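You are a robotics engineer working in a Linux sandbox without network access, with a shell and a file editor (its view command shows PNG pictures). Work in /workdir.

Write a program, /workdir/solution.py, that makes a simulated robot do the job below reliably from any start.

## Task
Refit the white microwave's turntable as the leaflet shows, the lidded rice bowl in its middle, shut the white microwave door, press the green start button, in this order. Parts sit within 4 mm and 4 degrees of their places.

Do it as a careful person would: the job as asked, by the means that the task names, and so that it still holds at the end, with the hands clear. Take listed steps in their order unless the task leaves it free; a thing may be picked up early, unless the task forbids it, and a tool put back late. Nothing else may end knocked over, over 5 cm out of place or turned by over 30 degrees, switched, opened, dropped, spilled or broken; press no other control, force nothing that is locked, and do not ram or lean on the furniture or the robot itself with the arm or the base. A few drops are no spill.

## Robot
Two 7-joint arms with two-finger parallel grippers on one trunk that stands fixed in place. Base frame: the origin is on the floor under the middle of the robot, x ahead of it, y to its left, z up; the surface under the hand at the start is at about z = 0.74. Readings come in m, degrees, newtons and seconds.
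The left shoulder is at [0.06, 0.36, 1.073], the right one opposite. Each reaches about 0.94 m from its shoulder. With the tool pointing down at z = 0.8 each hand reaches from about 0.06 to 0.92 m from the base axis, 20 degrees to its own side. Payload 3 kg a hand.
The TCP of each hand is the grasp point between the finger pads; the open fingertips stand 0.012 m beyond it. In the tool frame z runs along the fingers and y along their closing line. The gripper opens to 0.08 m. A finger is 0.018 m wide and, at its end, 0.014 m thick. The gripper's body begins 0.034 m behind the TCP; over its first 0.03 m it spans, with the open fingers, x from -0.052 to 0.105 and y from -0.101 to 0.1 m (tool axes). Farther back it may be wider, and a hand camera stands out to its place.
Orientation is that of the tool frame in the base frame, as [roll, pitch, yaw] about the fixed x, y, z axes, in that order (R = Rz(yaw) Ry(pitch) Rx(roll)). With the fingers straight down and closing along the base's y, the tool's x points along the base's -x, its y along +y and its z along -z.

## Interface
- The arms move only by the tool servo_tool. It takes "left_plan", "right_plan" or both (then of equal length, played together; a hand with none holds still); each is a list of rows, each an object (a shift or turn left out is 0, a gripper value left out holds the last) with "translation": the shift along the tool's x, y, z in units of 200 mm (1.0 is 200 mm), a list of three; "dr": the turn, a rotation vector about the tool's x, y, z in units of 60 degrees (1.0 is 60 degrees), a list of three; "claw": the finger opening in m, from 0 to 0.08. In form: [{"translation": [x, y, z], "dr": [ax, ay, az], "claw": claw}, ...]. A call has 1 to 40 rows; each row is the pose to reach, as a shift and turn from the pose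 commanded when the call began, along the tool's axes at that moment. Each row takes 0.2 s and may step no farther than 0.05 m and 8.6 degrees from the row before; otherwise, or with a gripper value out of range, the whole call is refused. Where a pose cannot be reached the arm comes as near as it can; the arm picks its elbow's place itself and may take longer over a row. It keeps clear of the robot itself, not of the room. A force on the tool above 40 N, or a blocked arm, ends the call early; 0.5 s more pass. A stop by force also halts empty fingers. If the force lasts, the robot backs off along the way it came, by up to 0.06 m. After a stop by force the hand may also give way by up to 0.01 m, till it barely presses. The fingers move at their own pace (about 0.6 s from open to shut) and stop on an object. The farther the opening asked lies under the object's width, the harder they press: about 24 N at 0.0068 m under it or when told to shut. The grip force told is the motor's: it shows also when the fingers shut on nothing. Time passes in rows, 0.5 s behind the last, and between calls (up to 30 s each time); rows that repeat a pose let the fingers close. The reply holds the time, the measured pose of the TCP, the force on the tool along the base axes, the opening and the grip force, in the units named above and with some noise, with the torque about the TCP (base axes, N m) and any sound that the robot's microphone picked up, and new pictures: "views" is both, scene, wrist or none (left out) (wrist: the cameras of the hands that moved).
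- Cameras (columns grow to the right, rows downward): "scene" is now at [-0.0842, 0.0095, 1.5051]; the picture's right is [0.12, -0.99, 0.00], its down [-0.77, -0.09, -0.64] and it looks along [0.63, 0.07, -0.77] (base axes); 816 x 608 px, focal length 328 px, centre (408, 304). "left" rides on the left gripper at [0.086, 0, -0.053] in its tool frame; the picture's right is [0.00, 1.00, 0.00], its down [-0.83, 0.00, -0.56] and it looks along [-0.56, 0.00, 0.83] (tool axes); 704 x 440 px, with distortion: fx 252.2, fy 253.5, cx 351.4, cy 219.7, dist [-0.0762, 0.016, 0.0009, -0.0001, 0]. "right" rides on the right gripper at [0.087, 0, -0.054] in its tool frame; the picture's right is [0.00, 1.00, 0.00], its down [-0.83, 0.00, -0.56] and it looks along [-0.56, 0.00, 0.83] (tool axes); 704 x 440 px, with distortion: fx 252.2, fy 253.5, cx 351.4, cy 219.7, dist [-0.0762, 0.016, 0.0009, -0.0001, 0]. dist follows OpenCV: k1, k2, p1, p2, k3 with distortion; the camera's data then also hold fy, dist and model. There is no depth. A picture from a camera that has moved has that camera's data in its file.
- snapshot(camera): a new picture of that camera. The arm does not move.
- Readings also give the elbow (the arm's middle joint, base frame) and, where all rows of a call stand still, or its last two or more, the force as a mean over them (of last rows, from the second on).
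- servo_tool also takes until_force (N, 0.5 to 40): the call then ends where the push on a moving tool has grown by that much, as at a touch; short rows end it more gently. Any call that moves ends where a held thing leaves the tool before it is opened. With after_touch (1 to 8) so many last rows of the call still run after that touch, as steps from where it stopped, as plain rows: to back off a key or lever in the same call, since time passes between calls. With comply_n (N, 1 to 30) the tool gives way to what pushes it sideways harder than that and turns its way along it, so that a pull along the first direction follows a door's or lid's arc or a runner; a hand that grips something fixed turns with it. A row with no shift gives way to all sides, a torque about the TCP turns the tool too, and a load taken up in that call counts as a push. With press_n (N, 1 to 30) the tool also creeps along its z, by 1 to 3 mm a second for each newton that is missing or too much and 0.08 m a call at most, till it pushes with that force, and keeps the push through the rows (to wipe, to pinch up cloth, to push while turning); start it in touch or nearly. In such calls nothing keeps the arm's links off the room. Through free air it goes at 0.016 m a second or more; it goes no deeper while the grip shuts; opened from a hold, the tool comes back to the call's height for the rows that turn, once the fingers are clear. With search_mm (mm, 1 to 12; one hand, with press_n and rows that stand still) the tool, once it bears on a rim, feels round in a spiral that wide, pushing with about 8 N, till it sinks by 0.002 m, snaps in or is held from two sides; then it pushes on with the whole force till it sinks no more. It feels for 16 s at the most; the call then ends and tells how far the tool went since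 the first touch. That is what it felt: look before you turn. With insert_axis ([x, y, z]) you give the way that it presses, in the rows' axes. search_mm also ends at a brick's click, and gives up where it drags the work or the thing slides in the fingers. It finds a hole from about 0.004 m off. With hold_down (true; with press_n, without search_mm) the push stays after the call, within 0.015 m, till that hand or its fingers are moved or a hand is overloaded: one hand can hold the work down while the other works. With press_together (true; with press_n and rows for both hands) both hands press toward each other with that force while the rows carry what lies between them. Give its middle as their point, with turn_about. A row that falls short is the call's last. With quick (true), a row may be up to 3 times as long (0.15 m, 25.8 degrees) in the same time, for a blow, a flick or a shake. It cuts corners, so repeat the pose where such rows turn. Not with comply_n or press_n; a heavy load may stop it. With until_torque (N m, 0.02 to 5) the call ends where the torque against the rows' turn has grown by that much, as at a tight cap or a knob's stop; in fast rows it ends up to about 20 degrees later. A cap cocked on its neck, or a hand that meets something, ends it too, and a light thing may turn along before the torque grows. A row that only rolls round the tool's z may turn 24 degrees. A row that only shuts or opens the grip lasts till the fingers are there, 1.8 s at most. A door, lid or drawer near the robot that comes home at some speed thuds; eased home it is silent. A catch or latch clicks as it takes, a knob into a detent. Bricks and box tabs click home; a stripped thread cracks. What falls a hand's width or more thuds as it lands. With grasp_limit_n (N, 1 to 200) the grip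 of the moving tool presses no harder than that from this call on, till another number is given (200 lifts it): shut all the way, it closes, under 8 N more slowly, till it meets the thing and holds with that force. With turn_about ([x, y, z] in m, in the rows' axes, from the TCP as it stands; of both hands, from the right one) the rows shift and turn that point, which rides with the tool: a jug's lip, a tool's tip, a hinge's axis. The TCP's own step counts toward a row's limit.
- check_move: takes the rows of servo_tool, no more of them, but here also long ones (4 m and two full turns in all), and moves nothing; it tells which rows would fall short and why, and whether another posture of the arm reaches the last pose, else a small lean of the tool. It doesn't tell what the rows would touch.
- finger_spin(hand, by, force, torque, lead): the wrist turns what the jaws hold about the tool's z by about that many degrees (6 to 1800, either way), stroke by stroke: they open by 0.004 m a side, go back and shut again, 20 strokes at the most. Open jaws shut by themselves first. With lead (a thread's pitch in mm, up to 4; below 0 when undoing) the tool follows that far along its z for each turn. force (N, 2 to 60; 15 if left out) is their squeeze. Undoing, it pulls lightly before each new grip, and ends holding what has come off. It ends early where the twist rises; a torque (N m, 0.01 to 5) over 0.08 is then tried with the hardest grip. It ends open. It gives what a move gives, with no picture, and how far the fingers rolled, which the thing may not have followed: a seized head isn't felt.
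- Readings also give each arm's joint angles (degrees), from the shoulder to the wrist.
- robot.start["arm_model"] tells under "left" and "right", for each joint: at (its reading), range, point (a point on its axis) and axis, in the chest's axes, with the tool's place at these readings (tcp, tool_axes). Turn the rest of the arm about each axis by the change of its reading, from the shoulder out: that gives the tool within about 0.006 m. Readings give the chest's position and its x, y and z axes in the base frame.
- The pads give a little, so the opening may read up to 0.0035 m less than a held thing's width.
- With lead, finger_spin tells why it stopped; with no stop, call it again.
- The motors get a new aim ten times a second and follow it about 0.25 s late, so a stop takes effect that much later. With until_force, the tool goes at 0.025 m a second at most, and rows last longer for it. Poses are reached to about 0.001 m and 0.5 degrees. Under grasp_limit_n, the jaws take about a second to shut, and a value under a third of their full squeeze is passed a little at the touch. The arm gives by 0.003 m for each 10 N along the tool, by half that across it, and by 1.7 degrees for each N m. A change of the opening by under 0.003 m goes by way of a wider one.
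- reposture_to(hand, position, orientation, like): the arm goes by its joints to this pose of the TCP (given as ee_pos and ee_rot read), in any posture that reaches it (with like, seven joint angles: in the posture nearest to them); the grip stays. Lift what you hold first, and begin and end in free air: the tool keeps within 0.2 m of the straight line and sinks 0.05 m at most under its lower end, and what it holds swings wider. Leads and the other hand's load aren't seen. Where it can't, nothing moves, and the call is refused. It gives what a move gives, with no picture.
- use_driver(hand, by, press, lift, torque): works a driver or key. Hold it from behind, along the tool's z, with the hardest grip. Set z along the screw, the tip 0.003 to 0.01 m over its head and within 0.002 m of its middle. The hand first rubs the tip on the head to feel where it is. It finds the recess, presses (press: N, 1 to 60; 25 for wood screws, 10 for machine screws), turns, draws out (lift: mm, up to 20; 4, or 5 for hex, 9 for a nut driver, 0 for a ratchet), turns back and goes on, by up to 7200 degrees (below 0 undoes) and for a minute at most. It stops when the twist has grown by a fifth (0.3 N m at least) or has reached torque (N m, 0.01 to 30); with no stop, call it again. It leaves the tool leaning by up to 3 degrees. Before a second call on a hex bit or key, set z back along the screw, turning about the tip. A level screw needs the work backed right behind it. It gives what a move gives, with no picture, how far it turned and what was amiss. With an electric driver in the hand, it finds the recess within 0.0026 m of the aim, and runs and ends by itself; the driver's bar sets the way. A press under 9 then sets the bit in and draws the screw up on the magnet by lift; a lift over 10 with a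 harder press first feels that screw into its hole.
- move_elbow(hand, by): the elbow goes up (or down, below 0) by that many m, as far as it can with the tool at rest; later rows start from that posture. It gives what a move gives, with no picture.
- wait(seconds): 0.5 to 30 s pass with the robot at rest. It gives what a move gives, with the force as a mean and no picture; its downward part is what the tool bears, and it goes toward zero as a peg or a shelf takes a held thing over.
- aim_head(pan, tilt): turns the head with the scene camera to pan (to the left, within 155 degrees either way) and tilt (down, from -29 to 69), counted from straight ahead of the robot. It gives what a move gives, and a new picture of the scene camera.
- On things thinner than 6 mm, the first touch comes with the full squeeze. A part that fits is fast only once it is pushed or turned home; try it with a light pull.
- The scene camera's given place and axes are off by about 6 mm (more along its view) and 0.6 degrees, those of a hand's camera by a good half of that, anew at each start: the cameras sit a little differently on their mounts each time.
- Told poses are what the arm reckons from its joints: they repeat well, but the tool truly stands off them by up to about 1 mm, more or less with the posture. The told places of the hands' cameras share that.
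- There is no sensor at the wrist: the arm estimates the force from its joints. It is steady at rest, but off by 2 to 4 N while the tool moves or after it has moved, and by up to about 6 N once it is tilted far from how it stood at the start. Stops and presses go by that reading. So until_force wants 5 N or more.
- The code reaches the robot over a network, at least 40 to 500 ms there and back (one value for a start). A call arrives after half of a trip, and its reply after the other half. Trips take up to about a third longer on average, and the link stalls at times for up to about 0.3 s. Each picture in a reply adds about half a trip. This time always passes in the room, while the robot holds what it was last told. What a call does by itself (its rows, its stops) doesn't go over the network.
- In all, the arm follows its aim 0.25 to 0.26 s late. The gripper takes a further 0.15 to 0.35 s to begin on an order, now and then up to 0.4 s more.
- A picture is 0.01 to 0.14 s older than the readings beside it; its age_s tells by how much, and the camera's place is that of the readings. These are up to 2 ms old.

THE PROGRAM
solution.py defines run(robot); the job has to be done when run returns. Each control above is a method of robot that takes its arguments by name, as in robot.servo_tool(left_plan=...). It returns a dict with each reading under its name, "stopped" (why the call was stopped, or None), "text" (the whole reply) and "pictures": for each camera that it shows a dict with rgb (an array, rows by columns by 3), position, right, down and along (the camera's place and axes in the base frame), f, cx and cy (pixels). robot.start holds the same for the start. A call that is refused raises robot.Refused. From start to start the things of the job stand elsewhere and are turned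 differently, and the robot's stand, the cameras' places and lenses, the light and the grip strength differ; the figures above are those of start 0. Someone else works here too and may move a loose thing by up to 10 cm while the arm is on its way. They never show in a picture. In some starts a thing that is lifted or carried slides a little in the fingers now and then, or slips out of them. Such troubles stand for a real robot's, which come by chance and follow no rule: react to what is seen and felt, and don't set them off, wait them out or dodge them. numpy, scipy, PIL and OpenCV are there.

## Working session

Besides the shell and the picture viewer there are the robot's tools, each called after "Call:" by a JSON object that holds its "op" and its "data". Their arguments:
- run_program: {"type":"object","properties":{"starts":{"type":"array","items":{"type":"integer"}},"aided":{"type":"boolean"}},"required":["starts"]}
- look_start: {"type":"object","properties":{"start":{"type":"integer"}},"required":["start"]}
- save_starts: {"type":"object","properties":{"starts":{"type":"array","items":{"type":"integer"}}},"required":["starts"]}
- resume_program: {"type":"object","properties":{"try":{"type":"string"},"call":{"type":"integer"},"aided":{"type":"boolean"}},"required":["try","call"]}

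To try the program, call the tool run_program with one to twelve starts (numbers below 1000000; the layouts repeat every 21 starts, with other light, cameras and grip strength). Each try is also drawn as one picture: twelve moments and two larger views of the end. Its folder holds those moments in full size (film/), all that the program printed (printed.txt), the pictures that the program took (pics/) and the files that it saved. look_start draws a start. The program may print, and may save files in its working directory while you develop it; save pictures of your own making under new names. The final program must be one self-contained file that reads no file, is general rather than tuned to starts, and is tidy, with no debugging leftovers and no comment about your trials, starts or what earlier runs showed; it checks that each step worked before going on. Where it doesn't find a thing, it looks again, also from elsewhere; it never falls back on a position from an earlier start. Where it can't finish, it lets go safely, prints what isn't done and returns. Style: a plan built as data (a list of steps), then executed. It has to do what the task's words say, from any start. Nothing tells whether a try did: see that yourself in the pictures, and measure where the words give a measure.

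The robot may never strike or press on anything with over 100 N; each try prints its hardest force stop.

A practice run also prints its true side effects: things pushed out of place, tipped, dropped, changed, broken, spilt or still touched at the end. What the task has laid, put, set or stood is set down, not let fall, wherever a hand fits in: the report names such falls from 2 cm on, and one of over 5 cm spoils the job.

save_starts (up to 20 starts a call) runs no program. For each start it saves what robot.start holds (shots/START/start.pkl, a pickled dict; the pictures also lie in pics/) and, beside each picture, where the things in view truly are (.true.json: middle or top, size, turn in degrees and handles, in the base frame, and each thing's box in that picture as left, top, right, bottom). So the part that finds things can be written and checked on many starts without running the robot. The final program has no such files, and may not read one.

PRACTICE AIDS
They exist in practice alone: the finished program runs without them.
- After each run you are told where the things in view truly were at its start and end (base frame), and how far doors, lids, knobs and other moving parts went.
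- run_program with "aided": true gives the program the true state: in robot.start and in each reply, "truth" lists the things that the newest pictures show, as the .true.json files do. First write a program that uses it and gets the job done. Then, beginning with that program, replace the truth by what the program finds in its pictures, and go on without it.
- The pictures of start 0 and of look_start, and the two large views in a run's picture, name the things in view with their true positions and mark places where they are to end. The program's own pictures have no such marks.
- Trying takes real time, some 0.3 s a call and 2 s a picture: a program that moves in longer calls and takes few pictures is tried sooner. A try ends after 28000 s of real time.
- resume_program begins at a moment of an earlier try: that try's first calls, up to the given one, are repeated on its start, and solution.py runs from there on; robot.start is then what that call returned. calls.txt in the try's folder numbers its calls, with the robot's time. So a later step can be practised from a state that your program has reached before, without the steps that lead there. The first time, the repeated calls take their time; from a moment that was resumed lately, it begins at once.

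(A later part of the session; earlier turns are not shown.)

Call:
{"op": "run_program", "data": {"starts": [210,211,212,213,214,215,216,217,218,219,220,227], "aided": false}}

```text
start 210: the program ran to its end; ended at 572 s after 261 calls; force stops 0; side effects: none; picture: runs/058_start210/film.png
truly, at the start (base frame, m): roller ring middle [0.498, 0.214, 0.747], turned -86.0 degrees; small glass turntable middle [0.643, -0.276, 0.784], turned -85.0 degrees; bowl of lemon rice middle [0.442, 0.026, 0.767], turned -90.0 degrees; splatter lid middle [0.525, -0.112, 0.758], turned -85.0 degrees; drive coupler middle [0.513, 0.175, 0.746], turned -93.0 degrees; white microwave door middle [0.402, 0.315, 0.89], turned to 90.0 degrees (shut 0.0, open 90.0); green start button middle [0.566, -0.085, 0.812], slid to -0.0 (shut 0.0, open 0.003); white microwave time dial middle [0.559, -0.063, 0.89], turned to 0.0 degrees (shut 0.0, open 300.0); turntable leaflet middle [0.717, 0.105, 1.153], turned -90.0 degrees; red stop button middle [0.566, -0.041, 0.812], slid to -0.0 (shut 0.0, open 0.003); turntable drive shaft middle [0.731, 0.16, 0.787], turned to 0.0 degrees (shut 0.0, open 90.0); drying stand middle [0.643, -0.276, 0.76], turned -85.0 degrees
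truly, at the end (base frame, m): roller ring middle [0.737, 0.16, 0.789], turned -90.0 degrees; drive coupler middle [0.729, 0.163, 0.789], turned 40.0 degrees; white microwave door middle [0.583, 0.159, 0.89], turned to -0.0 degrees (shut 0.0, open 90.0); green start button middle [0.566, -0.085, 0.812], slid to -0.0 (shut 0.0, open 0.003); red stop button middle [0.566, -0.041, 0.812], slid to -0.0 (shut 0.0, open 0.003); white microwave time dial middle [0.559, -0.063, 0.89], turned to 0.0 degrees (shut 0.0, open 300.0); drying stand middle [0.642, -0.276, 0.76], turned -85.0 degrees; turntable leaflet middle [0.717, 0.105, 1.153], turned -90.0 degrees
truly, parts that move: white microwave door turns from 0 (shut) to 90 (open) degrees: 90 at the start, -0 to 90 on the way, -0 at the end; green start button slides from 0 (shut) to 3 (open) mm: -0 at the start, -0 to 2.6 on the way, -0 at the end; white microwave time dial turns from 0 (shut) to 300 (open) degrees: 0 at the start, 0 to 0 on the way, 0 at the end; red stop button slides from 0 (shut) to 3 (open) mm: -0 at the start, -0 to -0 on the way, -0 at the end; turntable drive shaft turns from 0 (shut) to 90 (open) degrees: 0 at the start, -0.1 to 0 on the way, -0.1 at the end
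Done.

start 211: the program ran to its end; ended at 681 s after 294 calls; force stops 0; side effects: none; picture: runs/058_start211/film.png
truly, at the start (base frame, m): roller ring middle [0.495, 0.232, 0.747], turned -84.0 degrees; small glass turntable middle [0.638, -0.291, 0.784], turned -93.0 degrees; bowl of lemon rice middle [0.442, 0.026, 0.767], turned -90.0 degrees; splatter lid middle [0.544, -0.112, 0.758], turned -93.0 degrees; drive coupler middle [0.533, 0.124, 0.746], turned -86.0 degrees; white microwave door middle [0.402, 0.315, 0.89], turned to 90.0 degrees (shut 0.0, open 90.0); green start button middle [0.566, -0.085, 0.812], slid to -0.0 (shut 0.0, open 0.003); white microwave time dial middle [0.559, -0.063, 0.89], turned to 0.0 degrees (shut 0.0, open 300.0); red stop button middle [0.566, -0.041, 0.812], slid to -0.0 (shut 0.0, open 0.003); turntable leaflet middle [0.766, 0.098, 1.153], turned -93.0 degrees; drying stand middle [0.638, -0.291, 0.76], turned -93.0 degrees; turntable drive shaft middle [0.731, 0.16, 0.787], turned to 0.0 degrees (shut 0.0, open 90.0)
truly, at the end (base frame, m): roller ring middle [0.735, 0.16, 0.789], turned -101.0 degrees; drive coupler middle [0.73, 0.163, 0.789], turned 20.0 degrees; white microwave door middle [0.583, 0.159, 0.89], turned to -0.0 degrees (shut 0.0, open 90.0); green start button middle [0.566, -0.085, 0.812], slid to -0.0 (shut 0.0, open 0.003); red stop button middle [0.566, -0.041, 0.812], slid to -0.0 (shut 0.0, open 0.003); white microwave time dial middle [0.559, -0.063, 0.89], turned to 0.0 degrees (shut 0.0, open 300.0); drying stand middle [0.636, -0.291, 0.76], turned -95.0 degrees; turntable leaflet middle [0.766, 0.098, 1.153], turned -93.0 degrees
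truly, parts that move: white microwave door turns from 0 (shut) to 90 (open) degrees: 90 at the start, 0 to 90 on the way, -0 at the end; green start button slides from 0 (shut) to 3 (open) mm: -0 at the start, -0 to 2.5 on the way, -0 at the end; white microwave time dial turns from 0 (shut) to 300 (open) degrees: 0 at the start, 0 to 0 on the way, 0 at the end; red stop button slides from 0 (shut) to 3 (open) mm: -0 at the start, -0 to -0 on the way, -0 at the end; turntable drive shaft turns from 0 (shut) to 90 (open) degrees: 0 at the start, 0 to 0 on the way, 0 at the end
put the drive coupler on the shaft: the rice bowl has come into the way
Done.

start 212: the program ran to its end; ended at 772 s after 302 calls; force stops 0; side effects: none; picture: runs/058_start212/film.png
truly, at the start (base frame, m): roller ring middle [0.539, 0.183, 0.747], turned -85.0 degrees; small glass turntable middle [0.673, -0.325, 0.784], turned -84.0 degrees; bowl of lemon rice middle [0.492, -0.024, 0.767], turned -90.0 degrees; splatter lid middle [0.553, -0.163, 0.758], turned -84.0 degrees; drive coupler middle [0.559, 0.186, 0.746], turned -98.0 degrees; white microwave door middle [0.452, 0.265, 0.89], turned to 90.0 degrees (shut 0.0, open 90.0); green start button middle [0.616, -0.135, 0.812], slid to -0.0 (shut 0.0, open 0.003); white microwave time dial middle [0.609, -0.113, 0.89], turned to 0.0 degrees (shut 0.0, open 300.0); red stop button middle [0.616, -0.091, 0.812], slid to -0.0 (shut 0.0, open 0.003); drying stand middle [0.673, -0.325, 0.76], turned -84.0 degrees; turntable leaflet middle [0.792, 0.049, 1.153], turned -91.0 degrees
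truly, at the end (base frame, m): roller ring middle [0.786, 0.11, 0.789], turned -101.0 degrees; drive coupler middle [0.779, 0.113, 0.789], turned 37.0 degrees; white microwave door middle [0.633, 0.11, 0.89], turned to -0.0 degrees (shut 0.0, open 90.0); green start button middle [0.616, -0.135, 0.812], slid to -0.0 (shut 0.0, open 0.003); red stop button middle [0.616, -0.091, 0.812], slid to -0.0 (shut 0.0, open 0.003); white microwave time dial middle [0.609, -0.113, 0.89], turned to 0.0 degrees (shut 0.0, open 300.0); drying stand middle [0.672, -0.325, 0.76], turned -85.0 degrees; turntable leaflet middle [0.792, 0.049, 1.153], turned -91.0 degrees
truly, parts that move: white microwave door turns from 0 (shut) to 90 (open) degrees: 90 at the start, -0 to 90 on the way, -0 at the end; green start button slides from 0 (shut) to 3 (open) mm: -0 at the start, -0 to 2.4 on the way, -0 at the end; white microwave time dial turns from 0 (shut) to 300 (open) degrees: 0 at the start, 0 to 0 on the way, 0 at the end; red stop button slides from 0 (shut) to 3 (open) mm: -0 at the start, -0 to -0 on the way, -0 at the end; turntable drive shaft turns from 0 (shut) to 90 (open) degrees: 0 at the start, -0.6 to 0 on the way, -0.6 at the end
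put the drive coupler on the shaft: the drive coupler is no longer where it was
lay the roller ring in its track: the right arm found no free way
Done.

start 213: the program ran to its end; ended at 510 s after 258 calls; force stops 0; side effects: none; picture: runs/058_start213/film.png
truly, at the start (base frame, m): roller ring middle [0.524, 0.179, 0.747], turned -78.0 degrees; small glass turntable middle [0.67, -0.351, 0.784], turned -97.0 degrees; bowl of lemon rice middle [0.492, -0.024, 0.767], turned -90.0 degrees; splatter lid middle [0.589, -0.165, 0.758], turned -97.0 degrees; drive coupler middle [0.613, 0.028, 0.746], turned -92.0 degrees; white microwave door middle [0.452, 0.265, 0.89], turned to 90.0 degrees (shut 0.0, open 90.0); green start button middle [0.616, -0.135, 0.812], slid to -0.0 (shut 0.0, open 0.003); white microwave time dial middle [0.609, -0.113, 0.89], turned to 0.0 degrees (shut 0.0, open 300.0); turntable leaflet middle [0.767, 0.055, 1.153], turned -90.0 degrees; red stop button middle [0.616, -0.091, 0.812], slid to -0.0 (shut 0.0, open 0.003); drying stand middle [0.67, -0.351, 0.76], turned -97.0 degrees
truly, at the end (base frame, m): roller ring middle [0.788, 0.109, 0.789], turned -90.0 degrees; white microwave door middle [0.633, 0.109, 0.89], turned to -0.0 degrees (shut 0.0, open 90.0); green start button middle [0.616, -0.135, 0.812], slid to -0.0 (shut 0.0, open 0.003); red stop button middle [0.616, -0.091, 0.812], slid to -0.0 (shut 0.0, open 0.003); white microwave time dial middle [0.609, -0.113, 0.89], turned to 0.0 degrees (shut 0.0, open 300.0); drying stand middle [0.669, -0.35, 0.76], turned -98.0 degrees; turntable leaflet middle [0.767, 0.055, 1.153], turned -90.0 degrees
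truly, parts that move: white microwave door turns from 0 (shut) to 90 (open) degrees: 90 at the start, -0 to 90 on the way, -0 at the end; green start button slides from 0 (shut) to 3 (open) mm: -0 at the start, -0 to 2.5 on the way, -0 at the end; white microwave time dial turns from 0 (shut) to 300 (open) degrees: 0 at the start, 0 to 0 on the way, 0 at the end; red stop button slides from 0 (shut) to 3 (open) mm: -0 at the start, -0 to -0 on the way, -0 at the end; turntable drive shaft turns from 0 (shut) to 90 (open) degrees: 0 at the start, -0.2 to 0 on the way, -0.2 at the end
Done.

start 214: the program ran to its end; ended at 586 s after 286 calls; force stops 0; side effects: none; picture: runs/058_start214/film.png
truly, at the start (base frame, m): roller ring middle [0.552, 0.161, 0.747], turned -84.0 degrees; small glass turntable middle [0.658, -0.345, 0.784], turned -93.0 degrees; bowl of lemon rice middle [0.492, -0.024, 0.767], turned -90.0 degrees; splatter lid middle [0.564, -0.166, 0.758], turned -93.0 degrees; drive coupler middle [0.602, 0.0, 0.746], turned -73.0 degrees; white microwave door middle [0.452, 0.265, 0.89], turned to 90.0 degrees (shut 0.0, open 90.0); green start button middle [0.616, -0.135, 0.812], slid to -0.0 (shut 0.0, open 0.003); white microwave time dial middle [0.609, -0.113, 0.89], turned to 0.0 degrees (shut 0.0, open 300.0); turntable leaflet middle [0.769, 0.049, 1.153], turned -92.0 degrees; drying stand middle [0.658, -0.345, 0.76], turned -93.0 degrees; red stop button middle [0.616, -0.091, 0.812], slid to -0.0 (shut 0.0, open 0.003)
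truly, at the end (base frame, m): drive coupler middle [0.779, 0.113, 0.789], turned 25.0 degrees; white microwave door middle [0.633, 0.109, 0.89], turned to -0.0 degrees (shut 0.0, open 90.0); green start button middle [0.616, -0.135, 0.812], slid to -0.0 (shut 0.0, open 0.003); red stop button middle [0.616, -0.091, 0.812], slid to -0.0 (shut 0.0, open 0.003); white microwave time dial middle [0.609, -0.113, 0.89], turned to 0.0 degrees (shut 0.0, open 300.0); drying stand middle [0.657, -0.345, 0.76], turned -94.0 degrees; turntable drive shaft middle [0.781, 0.11, 0.787], turned to 95.6 degrees (shut 0.0, open 90.0); turntable leaflet middle [0.769, 0.049, 1.153], turned -92.0 degrees
truly, parts that move: white microwave door turns from 0 (shut) to 90 (open) degrees: 90 at the start, -0 to 90 on the way, -0 at the end; green start button slides from 0 (shut) to 3 (open) mm: -0 at the start, -0 to 2.6 on the way, -0 at the end; white microwave time dial turns from 0 (shut) to 300 (open) degrees: 0 at the start, 0 to 0 on the way, 0 at the end; red stop button slides from 0 (shut) to 3 (open) mm: -0 at the start, -0 to -0 on the way, -0 at the end; turntable drive shaft turns from 0 (shut) to 90 (open) degrees: 0 at the start, -0.4 to 95.6 on the way, 95.6 at the end
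Done.

start 215: the program ran to its end; ended at 512 s after 263 calls; force stops 0; side effects: none; picture: runs/058_start215/film.png
truly, at the start (base frame, m): roller ring middle [0.574, 0.146, 0.747], turned 60.0 degrees; small glass turntable middle [0.637, -0.397, 0.784], turned -98.0 degrees; bowl of lemon rice middle [0.525, -0.058, 0.767], turned -83.0 degrees; splatter lid middle [0.558, -0.211, 0.758], turned -98.0 degrees; drive coupler middle [0.442, -0.212, 0.746], turned -107.0 degrees; white microwave door middle [0.452, 0.215, 0.89], turned to 90.0 degrees (shut 0.0, open 90.0); green start button middle [0.616, -0.185, 0.812], slid to -0.0 (shut 0.0, open 0.003); white microwave time dial middle [0.609, -0.163, 0.89], turned to 0.0 degrees (shut 0.0, open 300.0); turntable leaflet middle [0.767, 0.005, 1.153], turned -90.0 degrees; red stop button middle [0.616, -0.141, 0.812], slid to -0.0 (shut 0.0, open 0.003); drying stand middle [0.637, -0.397, 0.76], turned -98.0 degrees
truly, at the end (base frame, m): roller ring middle [0.781, 0.064, 0.789], turned 30.0 degrees; small glass turntable middle [0.781, 0.06, 0.8], turned -8.0 degrees; bowl of lemon rice middle [0.78, 0.061, 0.828], turned 15.0 degrees; splatter lid middle [0.781, 0.061, 0.867], turned -67.0 degrees; drive coupler middle [0.78, 0.064, 0.789], turned 13.0 degrees; white microwave door middle [0.633, 0.06, 0.89], turned to -0.0 degrees (shut 0.0, open 90.0); green start button middle [0.616, -0.185, 0.812], slid to -0.0 (shut 0.0, open 0.003); red stop button middle [0.616, -0.141, 0.812], slid to -0.0 (shut 0.0, open 0.003); white microwave time dial middle [0.609, -0.163, 0.89], turned to 0.0 degrees (shut 0.0, open 300.0); drying stand middle [0.636, -0.397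, 0.76], turned -99.0 degrees; turntable leaflet middle [0.767, 0.005, 1.153], turned -90.0 degrees
truly, parts that move: white microwave door turns from 0 (shut) to 90 (open) degrees: 90 at the start, -0 to 90 on the way, -0 at the end; green start button slides from 0 (shut) to 3 (open) mm: -0 at the start, -0 to 2.5 on the way, -0 at the end; white microwave time dial turns from 0 (shut) to 300 (open) degrees: 0 at the start, 0 to 0 on the way, 0 at the end; red stop button slides from 0 (shut) to 3 (open) mm: -0 at the start, -0 to -0 on the way, -0 at the end; turntable drive shaft turns from 0 (shut) to 90 (open) degrees: 0 at the start, 0 to 0 on the way, -0 at the end
Done.

start 216: the program ran to its end; ended at 523 s after 256 calls; force stops 0; side effects: none; picture: runs/058_start216/film.png
truly, at the start (base frame, m): roller ring middle [0.546, 0.067, 0.747], turned -85.0 degrees; small glass turntable middle [0.672, -0.423, 0.784], turned -82.0 degrees; bowl of lemon rice middle [0.492, -0.124, 0.767], turned -90.0 degrees; splatter lid middle [0.545, -0.266, 0.758], turned -82.0 degrees; drive coupler middle [0.625, 0.003, 0.746], turned -118.0 degrees; white microwave door middle [0.452, 0.165, 0.89], turned to 90.0 degrees (shut 0.0, open 90.0); green start button middle [0.616, -0.235, 0.812], slid to -0.0 (shut 0.0, open 0.003); white microwave time dial middle [0.609, -0.213, 0.89], turned to 0.0 degrees (shut 0.0, open 300.0); red stop button middle [0.616, -0.191, 0.812], slid to -0.0 (shut 0.0, open 0.003); drying stand middle [0.672, -0.423, 0.76], turned -82.0 degrees; turntable leaflet middle [0.791, -0.06, 1.153], turned -91.0 degrees
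truly, at the end (base frame, m): drive coupler middle [0.78, 0.013, 0.789], turned 23.0 degrees; white microwave door middle [0.633, 0.01, 0.89], turned to -0.0 degrees (shut 0.0, open 90.0); green start button middle [0.616, -0.235, 0.812], slid to -0.0 (shut 0.0, open 0.003); red stop button middle [0.616, -0.191, 0.812], slid to -0.0 (shut 0.0, open 0.003); white microwave time dial middle [0.609, -0.213, 0.89], turned to 0.0 degrees (shut 0.0, open 300.0); drying stand middle [0.67, -0.421, 0.76], turned -83.0 degrees; turntable drive shaft middle [0.781, 0.01, 0.787], turned to 92.6 degrees (shut 0.0, open 90.0); turntable leaflet middle [0.791, -0.06, 1.153], turned -91.0 degrees
truly, parts that move: white microwave door turns from 0 (shut) to 90 (open) degrees: 90 at the start, 0 to 90 on the way, -0 at the end; green start button slides from 0 (shut) to 3 (open) mm: -0 at the start, -0 to 2.6 on the way, -0 at the end; white microwave time dial turns from 0 (shut) to 300 (open) degrees: 0 at the start, 0 to 0 on the way, 0 at the end; red stop button slides from 0 (shut) to 3 (open) mm: -0 at the start, -0 to -0 on the way, -0 at the end; turntable drive shaft turns from 0 (shut) to 90 (open) degrees: 0 at the start, -19.9 to 92.6 on the way, 92.6 at the end
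Done.

start 217: the program ran to its end; ended at 563 s after 263 calls; force stops 0; side effects: none; picture: runs/058_start217/film.png
truly, at the start (base frame, m): roller ring middle [0.533, 0.115, 0.747], turned -82.0 degrees; small glass turntable middle [0.61, -0.381, 0.784], turned -90.0 degrees; bowl of lemon rice middle [0.442, -0.074, 0.767], turned -90.0 degrees; splatter lid middle [0.506, -0.207, 0.758], turned -90.0 degrees; drive coupler middle [0.59, 0.02, 0.746], turned -82.0 degrees; white microwave door middle [0.403, 0.205, 0.89], turned to 86.6 degrees (shut 0.0, open 90.0); green start button middle [0.566, -0.185, 0.812], slid to -0.0 (shut 0.0, open 0.003); white microwave time dial middle [0.559, -0.163, 0.89], turned to 0.0 degrees (shut 0.0, open 300.0); red stop button middle [0.566, -0.141, 0.812], slid to -0.0 (shut 0.0, open 0.003); turntable leaflet middle [0.725, -0.004, 1.153], turned -89.0 degrees; drying stand middle [0.61, -0.381, 0.76], turned -90.0 degrees
truly, at the end (base frame, m): roller ring middle [0.737, 0.06, 0.789], turned -90.0 degrees; drive coupler middle [0.73, 0.063, 0.789], turned 22.0 degrees; white microwave door middle [0.583, 0.06, 0.89], turned to -0.0 degrees (shut 0.0, open 90.0); green start button middle [0.566, -0.185, 0.812], slid to -0.0 (shut 0.0, open 0.003); red stop button middle [0.566, -0.141, 0.812], slid to -0.0 (shut 0.0, open 0.003); white microwave time dial middle [0.559, -0.163, 0.89], turned to 0.0 degrees (shut 0.0, open 300.0); drying stand middle [0.608, -0.38, 0.76], turned -91.0 degrees; turntable leaflet middle [0.725, -0.004, 1.153], turned -89.0 degrees
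truly, parts that move: white microwave door turns from 0 (shut) to 90 (open) degrees: 86.6 at the start, -0 to 86.6 on the way, -0 at the end; green start button slides from 0 (shut) to 3 (open) mm: -0 at the start, -0 to 2.5 on the way, -0 at the end; white microwave time dial turns from 0 (shut) to 300 (open) degrees: 0 at the start, 0 to 0 on the way, 0 at the end; red stop button slides from 0 (shut) to 3 (open) mm: -0 at the start, -0 to -0 on the way, -0 at the end; turntable drive shaft turns from 0 (shut) to 90 (open) degrees: 0 at the start, -0.1 to 0 on the way, -0.1 at the end
put the drive coupler on the shaft: there was no free way to fetch the drive coupler
Done.

start 218: the program ran to its end; ended at 725 s after 313 calls; force stops 0; side effects: none; picture: runs/058_start218/film.png
truly, at the start (base frame, m): roller ring middle [0.523, 0.13, 0.747], turned -67.0 degrees; small glass turntable middle [0.6, -0.401, 0.784], turned -94.0 degrees; bowl of lemon rice middle [0.431, -0.073, 0.767], turned -94.0 degrees; splatter lid middle [0.508, -0.221, 0.758], turned -94.0 degrees; drive coupler middle [0.57, -0.086, 0.746], turned -143.0 degrees; white microwave door middle [0.402, 0.215, 0.89], turned to 90.0 degrees (shut 0.0, open 90.0); green start button middle [0.566, -0.185, 0.812], slid to -0.0 (shut 0.0, open 0.003); white microwave time dial middle [0.559, -0.163, 0.89], turned to 0.0 degrees (shut 0.0, open 300.0); turntable leaflet middle [0.742, -0.008, 1.153], turned -90.0 degrees; red stop button middle [0.566, -0.141, 0.812], slid to -0.0 (shut 0.0, open 0.003); drying stand middle [0.6, -0.401, 0.76], turned -94.0 degrees
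truly, at the end (base frame, m): roller ring middle [0.735, 0.06, 0.789], turned -81.0 degrees; small glass turntable middle [0.731, 0.06, 0.8], turned 21.0 degrees; bowl of lemon rice middle [0.728, 0.06, 0.828], turned 54.0 degrees; splatter lid middle [0.728, 0.06, 0.867], turned -81.0 degrees; white microwave door middle [0.583, 0.059, 0.89], turned to -0.0 degrees (shut 0.0, open 90.0); green start button middle [0.566, -0.185, 0.812], slid to -0.0 (shut 0.0, open 0.003); red stop button middle [0.566, -0.141, 0.812], slid to -0.0 (shut 0.0, open 0.003); white microwave time dial middle [0.559, -0.163, 0.89], turned to 0.0 degrees (shut 0.0, open 300.0); drying stand middle [0.599, -0.399, 0.76], turned -94.0 degrees; turntable leaflet middle [0.742, -0.008, 1.153], turned -90.0 degrees
truly, parts that move: white microwave door turns from 0 (shut) to 90 (open) degrees: 90 at the start, 0 to 90 on the way, -0 at the end; green start button slides from 0 (shut) to 3 (open) mm: -0 at the start, -0 to 2.5 on the way, -0 at the end; white microwave time dial turns from 0 (shut) to 300 (open) degrees: 0 at the start, 0 to 0 on the way, 0 at the end; red stop button slides from 0 (shut) to 3 (open) mm: -0 at the start, -0 to -0 on the way, -0 at the end; turntable drive shaft turns from 0 (shut) to 90 (open) degrees: 0 at the start, 0 to 0.1 on the way, 0.1 at the end
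put the drive coupler on the shaft: the right arm did not get through: stopped in row 5 (right hand): the held thing left the tool; the commanded pose is now the measured one
put the lid on the bowl: the left arm did not get through: stopped in row 12 (left hand): the held thing left the tool; the commanded pose is now the measured one
Done.

start 219: the program ran to its end; ended at 716 s after 337 calls; force stops 0; side effects: none; picture: runs/058_start219/film.png
truly, at the start (base frame, m): roller ring middle [0.502, 0.132, 0.747], turned -83.0 degrees; small glass turntable middle [0.598, -0.376, 0.784], turned -90.0 degrees; bowl of lemon rice middle [0.442, -0.074, 0.767], turned -90.0 degrees; splatter lid middle [0.495, -0.202, 0.758], turned -90.0 degrees; drive coupler middle [0.494, 0.127, 0.746], turned -85.0 degrees; white microwave door middle [0.402, 0.215, 0.89], turned to 90.0 degrees (shut 0.0, open 90.0); green start button middle [0.566, -0.185, 0.812], slid to -0.0 (shut 0.0, open 0.003); turntable leaflet middle [0.724, -0.01, 1.153], turned -91.0 degrees; white microwave time dial middle [0.559, -0.163, 0.89], turned to 0.0 degrees (shut 0.0, open 300.0); red stop button middle [0.566, -0.141, 0.812], slid to -0.0 (shut 0.0, open 0.003); drying stand middle [0.598, -0.376, 0.76], turned -90.0 degrees
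truly, at the end (base frame, m): roller ring middle [0.737, 0.06, 0.789], turned -100.0 degrees; white microwave door middle [0.583, 0.059, 0.89], turned to -0.0 degrees (shut 0.0, open 90.0); green start button middle [0.566, -0.185, 0.812], slid to -0.0 (shut 0.0, open 0.003); red stop button middle [0.566, -0.141, 0.812], slid to -0.0 (shut 0.0, open 0.003); white microwave time dial middle [0.559, -0.163, 0.89], turned to 0.0 degrees (shut 0.0, open 300.0); drying stand middle [0.597, -0.375, 0.76], turned -91.0 degrees; turntable leaflet middle [0.724, -0.01, 1.153], turned -91.0 degrees
truly, parts that move: white microwave door turns from 0 (shut) to 90 (open) degrees: 90 at the start, -0 to 90 on the way, -0 at the end; green start button slides from 0 (shut) to 3 (open) mm: -0 at the start, -0 to 2.4 on the way, -0 at the end; white microwave time dial turns from 0 (shut) to 300 (open) degrees: 0 at the start, 0 to 0 on the way, 0 at the end; red stop button slides from 0 (shut) to 3 (open) mm: -0 at the start, -0 to -0 on the way, -0 at the end; turntable drive shaft turns from 0 (shut) to 90 (open) degrees: 0 at the start, 0 to 0.1 on the way, 0.1 at the end
lay the roller ring in its track: the roller ring has sagged in the fingers
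Done.

start 220: the program ran to its end; ended at 662 s after 291 calls; force stops 0; side effects: none; picture: runs/058_start220/film.png
truly, at the start (base frame, m): roller ring middle [0.491, 0.225, 0.747], turned -102.0 degrees; small glass turntable middle [0.579, -0.311, 0.784], turned -100.0 degrees; bowl of lemon rice middle [0.442, 0.026, 0.767], turned -90.0 degrees; splatter lid middle [0.508, -0.122, 0.758], turned -100.0 degrees; drive coupler middle [0.519, 0.241, 0.746], turned -78.0 degrees; white microwave door middle [0.402, 0.315, 0.89], turned to 90.0 degrees (shut 0.0, open 90.0); green start button middle [0.566, -0.085, 0.812], slid to -0.0 (shut 0.0, open 0.003); white microwave time dial middle [0.559, -0.063, 0.89], turned to 0.0 degrees (shut 0.0, open 300.0); turntable leaflet middle [0.725, 0.103, 1.153], turned -90.0 degrees; red stop button middle [0.566, -0.041, 0.812], slid to -0.0 (shut 0.0, open 0.003); drying stand middle [0.579, -0.311, 0.76], turned -100.0 degrees
truly, at the end (base frame, m): roller ring middle [0.734, 0.16, 0.789], turned -90.0 degrees; drive coupler middle [0.731, 0.163, 0.789], turned 2.0 degrees; white microwave door middle [0.583, 0.159, 0.89], turned to -0.0 degrees (shut 0.0, open 90.0); green start button middle [0.566, -0.085, 0.812], slid to -0.0 (shut 0.0, open 0.003); red stop button middle [0.566, -0.041, 0.812], slid to -0.0 (shut 0.0, open 0.003); white microwave time dial middle [0.559, -0.063, 0.89], turned to 0.0 degrees (shut 0.0, open 300.0); drying stand middle [0.579, -0.311, 0.76], turned -100.0 degrees; turntable leaflet middle [0.725, 0.103, 1.153], turned -90.0 degrees
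truly, parts that move: white microwave door turns from 0 (shut) to 90 (open) degrees: 90 at the start, -0 to 90 on the way, -0 at the end; green start button slides from 0 (shut) to 3 (open) mm: -0 at the start, -0 to 2.5 on the way, -0 at the end; white microwave time dial turns from 0 (shut) to 300 (open) degrees: 0 at the start, 0 to 0 on the way, 0 at the end; red stop button slides from 0 (shut) to 3 (open) mm: -0 at the start, -0 to -0 on the way, -0 at the end; turntable drive shaft turns from 0 (shut) to 90 (open) degrees: 0 at the start, 0 to 0.1 on the way, 0.1 at the end
Done.

start 227: the program ran to its end; ended at 870 s after 390 calls; force stops 0; side effects: none; picture: runs/058_start227/film.png
truly, at the start (base frame, m): roller ring middle [0.528, 0.063, 0.747], turned -81.0 degrees; small glass turntable middle [0.699, -0.459, 0.784], turned -94.0 degrees; bowl of lemon rice middle [0.492, -0.124, 0.767], turned -90.0 degrees; splatter lid middle [0.61, -0.278, 0.758], turned -94.0 degrees; drive coupler middle [0.492, 0.045, 0.746], turned -89.0 degrees; white microwave door middle [0.452, 0.165, 0.89], turned to 90.0 degrees (shut 0.0, open 90.0); green start button middle [0.616, -0.235, 0.812], slid to -0.0 (shut 0.0, open 0.003); white microwave time dial middle [0.609, -0.213, 0.89], turned to 0.0 degrees (shut 0.0, open 300.0); turntable leaflet middle [0.785, -0.055, 1.153], turned -87.0 degrees; red stop button middle [0.616, -0.191, 0.812], slid to -0.0 (shut 0.0, open 0.003); drying stand middle [0.699, -0.459, 0.76], turned -94.0 degrees; turntable drive shaft middle [0.781, 0.01, 0.787], turned to 0.0 degrees (shut 0.0, open 90.0)
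truly, at the end (base frame, m): roller ring middle [0.784, 0.009, 0.789], turned -90.0 degrees; drive coupler middle [0.779, 0.013, 0.789], turned 34.0 degrees; white microwave door middle [0.633, 0.01, 0.89], turned to -0.0 degrees (shut 0.0, open 90.0); green start button middle [0.616, -0.235, 0.812], slid to -0.0 (shut 0.0, open 0.003); red stop button middle [0.616, -0.191, 0.812], slid to -0.0 (shut 0.0, open 0.003); white microwave time dial middle [0.609, -0.213, 0.89], turned to 0.0 degrees (shut 0.0, open 300.0); drying stand middle [0.699, -0.459, 0.76], turned -94.0 degrees; turntable leaflet middle [0.785, -0.055, 1.153], turned -87.0 degrees
truly, parts that move: white microwave door turns from 0 (shut) to 90 (open) degrees: 90 at the start, -0 to 90 on the way, -0 at the end; green start button slides from 0 (shut) to 3 (open) mm: -0 at the start, -0 to 2.5 on the way, -0 at the end; white microwave time dial turns from 0 (shut) to 300 (open) degrees: 0 at the start, 0 to 0 on the way, 0 at the end; red stop button slides from 0 (shut) to 3 (open) mm: -0 at the start, -0 to -0 on the way, -0 at the end; turntable drive shaft turns from 0 (shut) to 90 (open) degrees: 0 at the start, -0.2 to 0 on the way, -0.1 at the end
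lay the roller ring in its track: the roller ring has sagged in the fingers
put the lid on the bowl: the lid has sagged in the fingers
Done.
```

```bash
cd /workdir; mkdir -p dev/old/v058; cp dev/[a-h]_*.py dev/final.py dev/old/v058/; ls runs/058_start214 runs/057_start93 | head -40; grep -rl "drive shaft turns" runs | head; tail -12 runs/058_start214/calls.txt | cut -c1-200; tail -8 runs/058_start215/calls.txt | cut -c1-200
```

```text
runs/057_start93:
calls.txt
film
film.png
log.txt
meta.pkl
pics
printed.txt
solution.py
state_0.pkl
state_1.pkl
state_10.pkl
state_2.pkl
state_3.pkl
state_4.pkl
state_5.pkl
state_6.pkl
state_7.pkl
state_8.pkl
state_9.pkl

runs/058_start214:
calls.txt
film
film.png
pics
printed.txt
solution.py
275 566.6 s reposture_to
276 568.4 s servo_tool
277 570.2 s servo_tool
278 572.6 s reposture_to
279 574.7 s reposture_to
280 576.0 s reposture_to
281 577.2 s reposture_to
282 578.2 s servo_tool
283 578.3 s snapshot
284 579.9 s servo_tool
285 584.2 s servo_tool
286 585.6 s servo_tool
256 500.6 s reposture_to
257 502.4 s reposture_to
258 503.6 s reposture_to
259 504.6 s servo_tool
260 504.6 s snapshot
261 506.1 s servo_tool
262 510.6 s servo_tool
263 512.0 s servo_tool
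```

View /workdir/runs/058_start214/film.png

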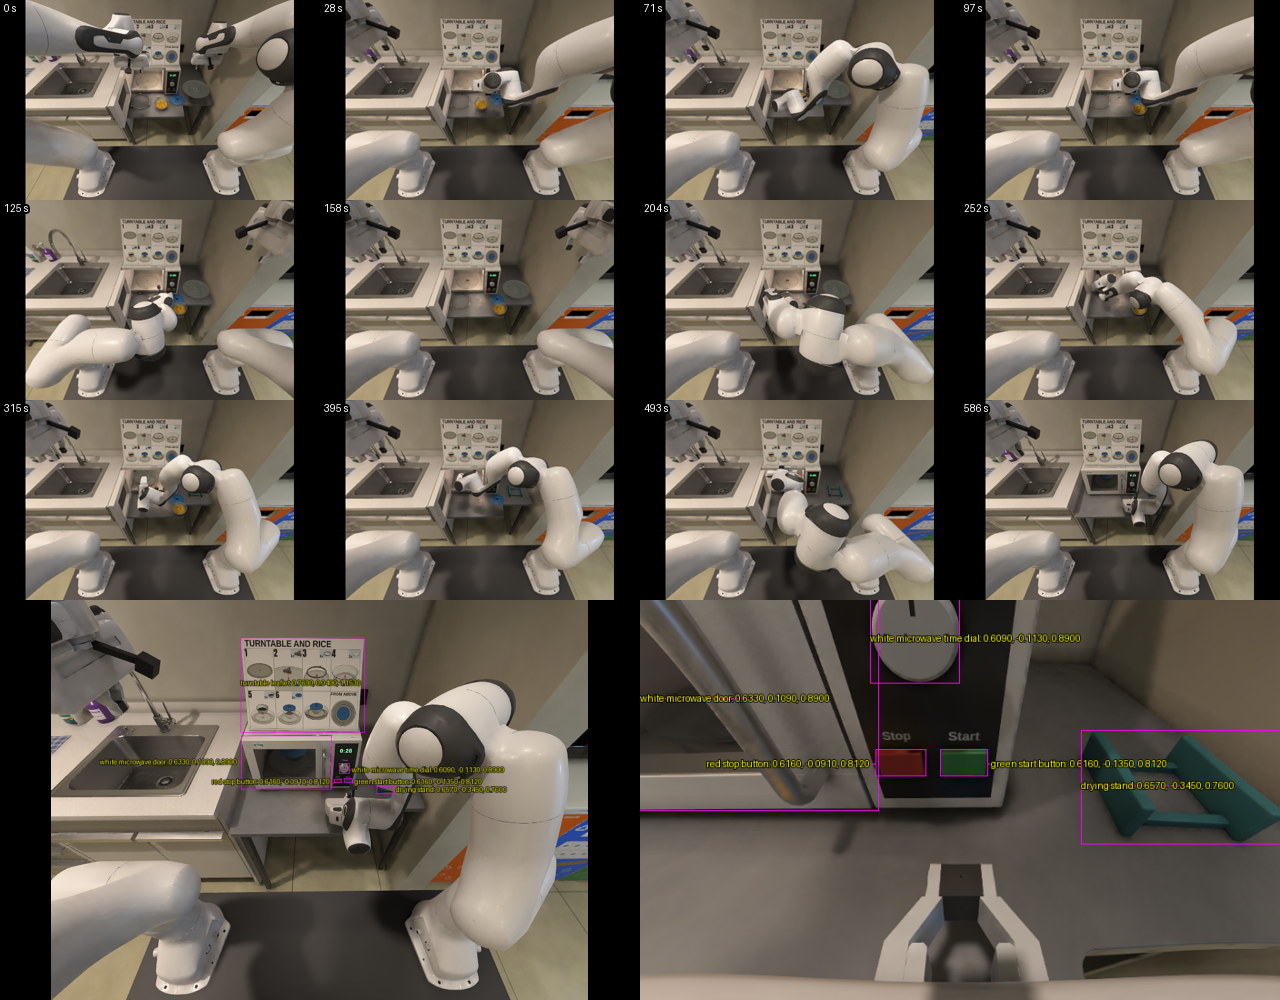

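```bash
cd /workdir; ls runs/058_start214/film | tr '\n' ' '; echo; ls runs/058_start214/pics | tail -12 | tr '\n' ' '; echo; cat runs/058_start214/pics/$(ls runs/058_start214/pics | grep json | tail -1) | cut -c1-700; cat dev/mont.py; cat dev/lib.py
```

```text
00_0s.png 01_28s.png 02_71s.png 03_97s.png 04_125s.png 05_158s.png 06_204s.png 07_252s.png 08_315s.png 09_395s.png 10_493s.png 11_586s.png 
284_right.json 284_right.png 286_right.json 286_right.png 288_right.json 288_right.png 296_right.json 296_right.png 298_right.json 298_right.png 325_right.json 325_right.png 
{"position": [0.4857, -0.1322, 0.9116], "right": [-0.0046, -1.0, -0.0017], "down": [-0.7212, 0.0045, -0.6927], "along": [0.6927, -0.0021, -0.7213], "f": 252.2, "cx": 351.4, "cy": 219.7, "fy": 253.5, "dist": [-0.0762, 0.016, 0.0009, -0.0001, 0], "model": "radial", "age_s": 0.019}
import sys,glob
from PIL import Image, ImageDraw
out=sys.argv[1]; cols=int(sys.argv[2]); sc=float(sys.argv[3]); fs=sys.argv[4:]
ims=[Image.open(f).convert('RGB') for f in fs]
w=int(max(i.width for i in ims)*sc); h=int(max(i.height for i in ims)*sc)
W=Image.new('RGB',(w*cols,h*((len(ims)+cols-1)//cols)))
for k,(i,f) in enumerate(zip(ims,fs)):
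    i=i.resize((int(i.width*sc),int(i.height*sc)),Image.LANCZOS); ImageDraw.Draw(i).text((3,3),'/'.join(f.split('/')[-3::2]),fill=(255,255,0))
    W.paste(i,((k%cols)*w,(k//cols)*h))
W.save(out)
import sys,os,json,glob,pickle,re
from PIL import Image
D='/workdir/dev/'
exec(''.join(open(f).read() for f in sorted(glob.glob(D+'[a-h]_*.py'))))
np.set_printoptions(precision=4,suppress=True,linewidth=200)
def load(s): return pickle.load(open(f'/workdir/shots/{s}/start.pkl','rb'))
def truth(s):
    o={}
    for f in glob.glob(f'/workdir/shots/{s%21}/pics/*.true.json'):
        for t in json.load(open(f))['things']: o[t['name']]=t
    return o
def shaft(s): return np.array(truth(s)['white microwave door']['pivot'])*[1,1,0]+[.161,-.168,0]
def pic(f):
    f=f.replace('.png',''); d=json.load(open(f+'.json')); d['rgb']=np.array(Image.open(f+'.png').convert('RGB')); return d
def campose(d): return Pose.from_axes(d['position'],[d['right'],d['down'],d['along']])
def toolpose(st,h): return Pose(st[h+'_ee_pos'],Rotation.from_euler('xyz',st[h+'_ee_rot'],degrees=True).as_matrix())
def draw(view,items,zoom=3,pad=25,gamma=.8,size=None):
    pts=[view.project(p.apply(o)).mean(1) for o,p in items]
    H,W=view.rgb.shape[:2]
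    lo=np.clip(pts[0].min(0)-pad,0,[W-20,H-20]).astype(int); hi=np.clip(pts[0].max(0)+pad,lo+20,[W,H]).astype(int)
    if size: zoom=min(size[0]/(hi-lo)[0],size[1]/(hi-lo)[1])
    im=view.rgb[lo[1]:hi[1],lo[0]:hi[0]]; im=(255*np.clip(im/np.percentile(im,99.8),0,1)**gamma).astype(np.uint8)
    im=cv2.resize(im,None,fx=zoom,fy=zoom,interpolation=cv2.INTER_CUBIC)
    for P,c in zip(pts,[(255,0,0),(0,255,0),(0,0,255),(255,0,255),(0,255,255),(255,255,0)]*3):
        for u in (P-lo+.5)*zoom-.5:
            if np.abs(u).max()<5000: cv2.circle(im,(int(round(u[0])),int(round(u[1]))),1,c,-1)
    return im
def ortho(view,o,a,b,na,nb,res):
    P=np.array(o)+np.arange(na)[None,:,None]*res*np.array(a)+np.arange(nb)[:,None,None]*res*np.array(b)
    return cv2.remap(view.rgb,view.project(P),None,cv2.INTER_CUBIC).clip(0,255).astype(np.uint8)
def sheet(ims,cols,out='/tmp/a.png',labels=None):
    h=max(i.shape[0] for i in ims); w=max(i.shape[1] for i in ims)
    S=np.zeros((h*-(-len(ims)//cols),w*cols,3),np.uint8)
    for k,i in enumerate(ims):
        S[k//cols*h:k//cols*h+i.shape[0],k%cols*w:k%cols*w+i.shape[1]]=i
        if labels: cv2.putText(S,str(labels[k]),(k%cols*w+3,k//cols*h+13),0,.45,(255,255,0),1)
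    Image.fromarray(S).save(out)
def views(run):
    run=glob.glob('/workdir/runs/'+run)[0]; M=pickle.load(open(run+'/meta.pkl','rb'))
    fs=[f for f in sorted(glob.glob(run+'/pics/*.png'),key=lambda f:int(os.path.basename(f).split('_')[0])) if not os.path.basename(f).startswith('000')][-len(M):]
    out=[]
    for m,f in zip(M,fs):
        assert m['hand'] in f
        d=pic(f); v=View(d,Pose(*m['camera']),scr(Pose(*m['tool']),m['opening'])); v.m=m; v.tool=Pose(*m['tool']); v.base=Pose(*m['base']); v.told=campose(d); v.call=m['call']; v.d=d; v.start=int(run.split('start')[-1].split('_')[0]); out.append(v)
    return out
NAMES={COUPLER:('drive coupler',.006),RING:('roller ring',.007),PLATE:('small glass turntable',.004),BOWL:('bowl of lemon rice',.0275),LID:('splatter lid',.018)}
def recal(run):
    """views in the true room frame, mounts fitted anew"""
    V=views(run); E={}
    for v in V:
        h=v.m['hand']; T=v.base.inverse()*v.tool; v.camera=T.inverse()*v.told
        if h not in E:
            sp=(.012,.001); E[h]=search(v,pad_outline(v.m['opening']),Pose([0,0,0]),grid(x=sp,y=sp,z=sp),(.003,.003,.004,.4,.4,.4),blur=2.0,tries=2)[0].inverse()
        v.base=Pose(-shaft(v.start)); v.tool=v.base*T; v.camera=v.tool*E[h]*v.camera; v.screens=scr(v.tool,v.m['opening'])
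    return V
def true_pose(v,part):
    n,h=NAMES[part]; t=v.m['truth'].get(n)
    if t is None: return None
    yaw=t['yaw']+90; off={COUPLER:.004,RING:.0052}.get(part,0)
    return v.base*level(np.array(t['centre'])-UP*h-off*heading(yaw),yaw)
def cached():
    out=[]
    for r,L in pickle.load(open('/tmp/A.pkl','rb')).items():
        for d,p,R,m,tp,tR,s in L:
            v=View(d,Pose(p,R),scr(Pose(tp,tR),m['opening'])); v.m=m; v.tool=Pose(tp,tR); v.start=s; v.base=Pose(-shaft(s)); v.call=m['call']; out.append(v)
    return out
def offline(s):
    class R: start=load(s%21)
    c=Cell(R); c.stand_at(Pose(-shaft(s))); T=truth(s)
    class V: m={'truth':T}; base=c.base
    for p in PARTS:
        P=true_pose(V,p)
        if P: c.places[p]=P
    for a in c.arms:
        c.readings[a.name+'_joint angles']=PARKED
    return c
def hd(P):
    z=P.R[:,2]; return 'h%.0f d%.0f'%(np.degrees(np.arctan2(z[1],z[0])),np.degrees(np.arcsin(-z[2])))
def worst(ob,balls,way):
    way=dense(way,.012); B=carried(balls,np.array([k.p for k in way]),np.array([k.R for k in way]))
    g=ob.gap(B[:,:,None]); i,j=np.unravel_index(g.argmin(),g.shape); return '%.1fmm ball %s at %s'%(g.min()*1e3,balls[j].round(3),B[i,j,:3].round(3))
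def armlimit(arm,way,ob):
    room,q=arm.plan(way,ob)
    if q is None: return 'no plan'
    Q=q[None]; g=(9,); sl=(99,)
    for k,P in enumerate(dense(way)):
        Q,_=arm.chain.approach(Q,P,3); L=arm.chain.links(Q)[0]; G=ob.gap(L[:,None]); S=np.minimum(Q[0]-arm.chain.low,arm.chain.high-Q[0])
        if G.min()<g[0]: g=(round(float(G.min()),3),int(G.argmin()),L[G.argmin(),:3].round(2),k)
        if S.min()<sl[0]: sl=(round(float(S.min()),1),'j%d'%(S.argmin()+1),k,Q[0].round())
    return room.round(3),g,sl,len(dense(way))
def scr(T,o): return Obstacles(np.concatenate([FURNITURE,OPEN_DOOR]),np.empty((0,4)),placed(finger_balls(o+.01)+(0,0,0,.002),T))
def deaths(arm,way,ob,n=6):
    Q=arm.chain.postures(way[-1]); W=dense(way[::-1]); out=[]
    for k,P in enumerate(W):
        if not len(Q): break
        Q,m=arm.chain.approach(Q,P,2); L=arm.chain.links(Q); G=ob.gap(L[:,:,None]); S=np.minimum(Q-arm.chain.low,arm.chain.high-Q)
        dead=(G.min(1)<0)|(S.min(1)<-1)|(m>.01)
        for i in np.where(dead)[0]: out.append('   %d/%d %s q%s %s'%(k,len(W),P.p.round(2),Q[i].round().astype(int).tolist(),'link %d %s'%(G[i].argmin(),L[i,G[i].argmin(),:3].round(2)) if G[i].min()<0 else 'j%d'%(S[i].argmin()+1) if S[i].min()<-1 else 'miss'))
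        Q=Q[~dead]
    print(arm.name,'alive',len(Q),'of',len(Q)+len(out)); print('\n'.join(out[-n:]))
def dumped(n):
    d=pickle.load(open('/tmp/st%d.pkl'%n,'rb')); c=offline(d['S']); c.readings.update(d['readings']); by={p.name:p for p in PARTS}
    c.places={by[k]:Pose(*P) for k,P in d['places'].items()}
    if d.get('load'): a=getattr(c,d['arm']); a.load=by[d['load']]; a.hold=Pose(*d['hold'])
    return c,d
```

```bash
cd /workdir/dev; cat header.txt; cat e_survey.py
```

```text
"""Refits the microwave's turntable, stands the lidded rice bowl on it, shuts the door and presses start.

The hand cameras find the microwave and the parts by matching their outlines to the edges in a picture.
Grips and ways are planned against a model of the room, and each part is looked at again in the fingers
and on its seat. PLAN, at the end of the file, lists the steps; each is repeated till it is seen to be done.
"""


# ---------------------------------------------------------------- finding things

INSPECTION = tool((-.13, 0, .862), 0, 20)


def withdraw_hands(cell):
    """Up, straight back and aside: safe before anything is known of the room."""
    for arm in cell.arms:
        here = arm.pose
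        way = [Pose((*here.p[:2], 1.18), here.R), Pose((.33, here.p[1], 1.18), here.R)]
        arm.move(*way, *[arm.chain.pose(PARKED)] * (arm is cell.left), claw=.08)


def calibrate_camera(arm):
    """Finds how the camera sits on its mount from where it sees the finger pads."""
    arm.mount_error = Pose((0, 0, 0))
    view = arm.look()
    view.camera = arm.pose.inverse() * view.camera
    span = (.012, .001)
    seen, score = search(view, pad_outline(arm.opening), arm.mount_error, grid(x=span, y=span, z=span),
                         (.003, .003, .004, .4, .4, .4), blur=2.0, tries=2)
    if score < .6:
        raise Trouble(f"the {arm.name} camera does not see its fingers")
    arm.mount_error = seen.inverse()


def find_microwave(cell):
    arm = cell.right
    ahead = Pose((.75, .05, 0))
    for vantage in ((.33, -.2, 1.15), (.3, -.1, 1.2), (.3, -.3, 1.2), (.36, 0, 1.2)):
        arm.move(tool(vantage, 0, 90, 180))
        view = arm.look()
        room, score = search(view, MICROWAVE_OUTLINE, ahead, grid(x=(.18, .005), y=(.25, .006), yaw=(8, 4)),
                             (.01, .01, .0003, 0, 0, 2), blur=2.0)
        if score > .45:
            break
    else:
        raise Trouble("the microwave was not found")
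    cell.stand_at(room.inverse())
    cell.left.park()
    arm.go(OVERVIEWS[0])
    room, _ = search(arm.look(), MICROWAVE_OUTLINE, Pose((0, 0, 0)), grid(x=(.008, .002), y=(.008, .002), yaw=(1, .5)),
                     (.004, .004, 0, 0, 0, .5))
    cell.stand_at(room.inverse() * cell.base)
    arm.go(INSPECTION)
    cell.stand_at(cell.base + -spot_shaft(arm.look()))


def contrast(view, centres, bright, dark):
    """For each centre, from -1 to 1: how clearly a level circle of one radius is brighter than one of another."""
    grey = cv2.GaussianBlur(np.log(view.rgb.mean(2) + 8), (0, 0), .8)
    first, second = (sample(grey, view.project(centres[:, None] + radius * heading(np.arange(0, 360, 15))))
                     for radius in (bright, dark))
    return np.tanh((first - second) / .15).mean(1)


def spot_shaft(view):
    """How far off its expected place a close picture shows the drive shaft: a bright top, dark all round."""
    shifts = grid(x=(.008, .0002), y=(.008, .0002))[:, :3]
    return shifts[np.argmax(contrast(view, SHAFT_TOP + shifts, .0017, .0033))]


def weighed(view, part, pose, score):
    """A match counts for less where only a scrap of the outline is in sight."""
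    return pose, score * min(1, len(part.outline(view, pose)) / 32)


def spot(view, part, middle, reach):
    """The best match for a part that lies level within reach (x, y) of a point, and its score."""
    step = np.linalg.norm(view.camera.p - middle) / 130
    offsets = grid(x=(reach[0], step), y=(reach[1], step), yaw=(53, 13.3) if part is COUPLER else (0, 1))
    spread = (.004, .004, 0, 0, 0, 15 if part.marks else 0)
    tint, turns, fits = part.tint_at(Pose(middle)), grid(yaw=(60, 1.5)), []
    for pose, _ in matches(view, part.body(UP), Pose(middle), offsets, spread, tint, tries=6):
        if part.marks:
            pose = level(pose.p, pose.yaw + turns[np.argmax(view.scores(part.marks(UP), pose, turns)), 5])
        fits.append(weighed(view, part, *settle(view, part.outline(view, pose), pose, spread, tint, (3, 2, 2))))
    pose, score = best_of(fits)
    return level(pose.p, wrap(pose.yaw, 120)), score


def refine(view, part, guesses, reach, spread, close=True):
    """The best match for a part near any of some poses, of which the first is the likeliest, and its score."""
    step = np.linalg.norm(view.camera.p - guesses[0].p) / 130
    tint = part.tint_at(guesses[0], close)
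    offsets, starts, fits = grid(x=(reach, step), y=(reach, step)), [], []
    for guess in guesses:
        scores = view.scores(part.outline(view, guess), guess, offsets, tint, 1.5)
        starts.append((guess + offsets[np.argmax(scores), :3], scores.max()))
    for pose, score in [(guesses[0], 0)] + sorted(starts, key=lambda start: -start[1])[:3]:
        for reaches in ((7, 6, 5), (4, 3, 3), (2.5, 2, 2)):
            pose, score = settle(view, part.outline(view, pose), pose, spread, tint, reaches)
        fits.append((pose, score))
    return max(fits, key=lambda fit: fit[1] - 6 * np.linalg.norm(fit[0].p - guesses[0].p)
               - .3 * np.linalg.norm(guesses[0].rotvec_to(fit[0])))


OVERVIEWS = [tool((-.33, -.17, 1.0), 0, 50), tool((-.33, -.05, .93), 0, 45), tool((-.3, -.3, .95), -10, 50),
             tool((-.36, -.12, .9), 0, 30), tool((-.24, -.4, .97), -20, 50)]


def sighting(view, part, middle, reach):
    """The best match for a part in a region, and its score; it may lean, or lie on something."""
    flat, score = spot(view, part, np.array(middle), reach)
    guesses, doubt = [flat], .002
    if part is PLATE and inside(flat):
        guesses += [level(UP * PLATE.seat, flat.yaw).turned((0, 1, 0), tilt, FAR_WHEEL) for tilt in (3, 5.5)]
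        doubt = .014
    perched, better = weighed(view, part, *refine(view, part, guesses, doubt, (.004, .004, .004, 3, 3, 2), False))
    raised = perched.tilt > part.least_tilt or perched.p[2] - middle[2] > (.004 if inside(flat) else .006)
    return (perched, better) if raised and better > score + .03 else (flat, score)


def note(cell, view, part, regions, clarity=1.0):
    """Notes where a picture shows a part, and tells whether it does."""
    place, score = best_of(sighting(view, part, *region) for region in regions)
    log('inspect' if inside(place) else 'survey', part.name, place.p, round(place.yaw), round(float(score), 2), err(cell, part, place))
    if shown := score > clarity * part.least_score:
        cell.places[part] = place
    return shown


def waiting_area(part):
    return [((-.12, -.43, part.rest), (.2, .14)) if part is PLATE else ((-.24, -.14, part.rest), (.15, .33))]


def cavity(part):
    heights = {part.seat, min(part.seat, BOWL.seat)}
    return [(UP * part.seat, (.008, .008))] + [((-part.radius / 2, 0, z), (.135 - part.radius / 2, .15 - part.radius))
                                               for z in heights]


def look_from(cell, vantage):
    """A picture from the right hand, taken as near to a pose as there is room."""
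    arm = cell.right
    cell.left.park()
    hand, around = np.concatenate([HAND_BALLS, finger_balls(.08)]), arm.obstacles()
    poses = [vantage + (-back, 0, back / 4) for back in np.arange(0, .21, .04)]
    arm.go(next((pose for pose in poses if around.gap_along(hand, [pose]) > .01), poses[-1]))
    if arm.opening < .07:
        arm.grip(.08)
    return arm.look()


def inspect(cell, part):
    """Looks into the cavity for a part; with the plate, the ring under it is noted too."""
    laden = BOWL in cell.places and inside(cell.places[BOWL])
    view = look_from(cell, INSPECTION + ((-.04, 0, .01) if laden else 0))
    clarity = .8 if laden and part is PLATE else 1
    if part is PLATE and not note(cell, view, RING, cavity(RING)[:1], .7 * clarity) and not laden:
        raise Trouble("the roller ring was not seen in its track")
    return note(cell, view, part, cavity(part), clarity)


def find(cell, part):
    """Looks from one place after another till the part is seen; notes the parts that wait as well."""
    if part in cell.places and inside(cell.places[part]) and inspect(cell, part):
        return
    for vantage in OVERVIEWS:
        view = look_from(cell, vantage)
        for other in PARTS[PARTS.index(part) + 1:]:
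            note(cell, view, other, waiting_area(other))
        if note(cell, view, part, waiting_area(part) + cavity(part)):
            if np.linalg.norm(cell.places[part].p[:2]) > .01 or inspect(cell, part):
                return
    if not inspect(cell, part):
        raise Trouble(f"the {part.name} was not found")
```

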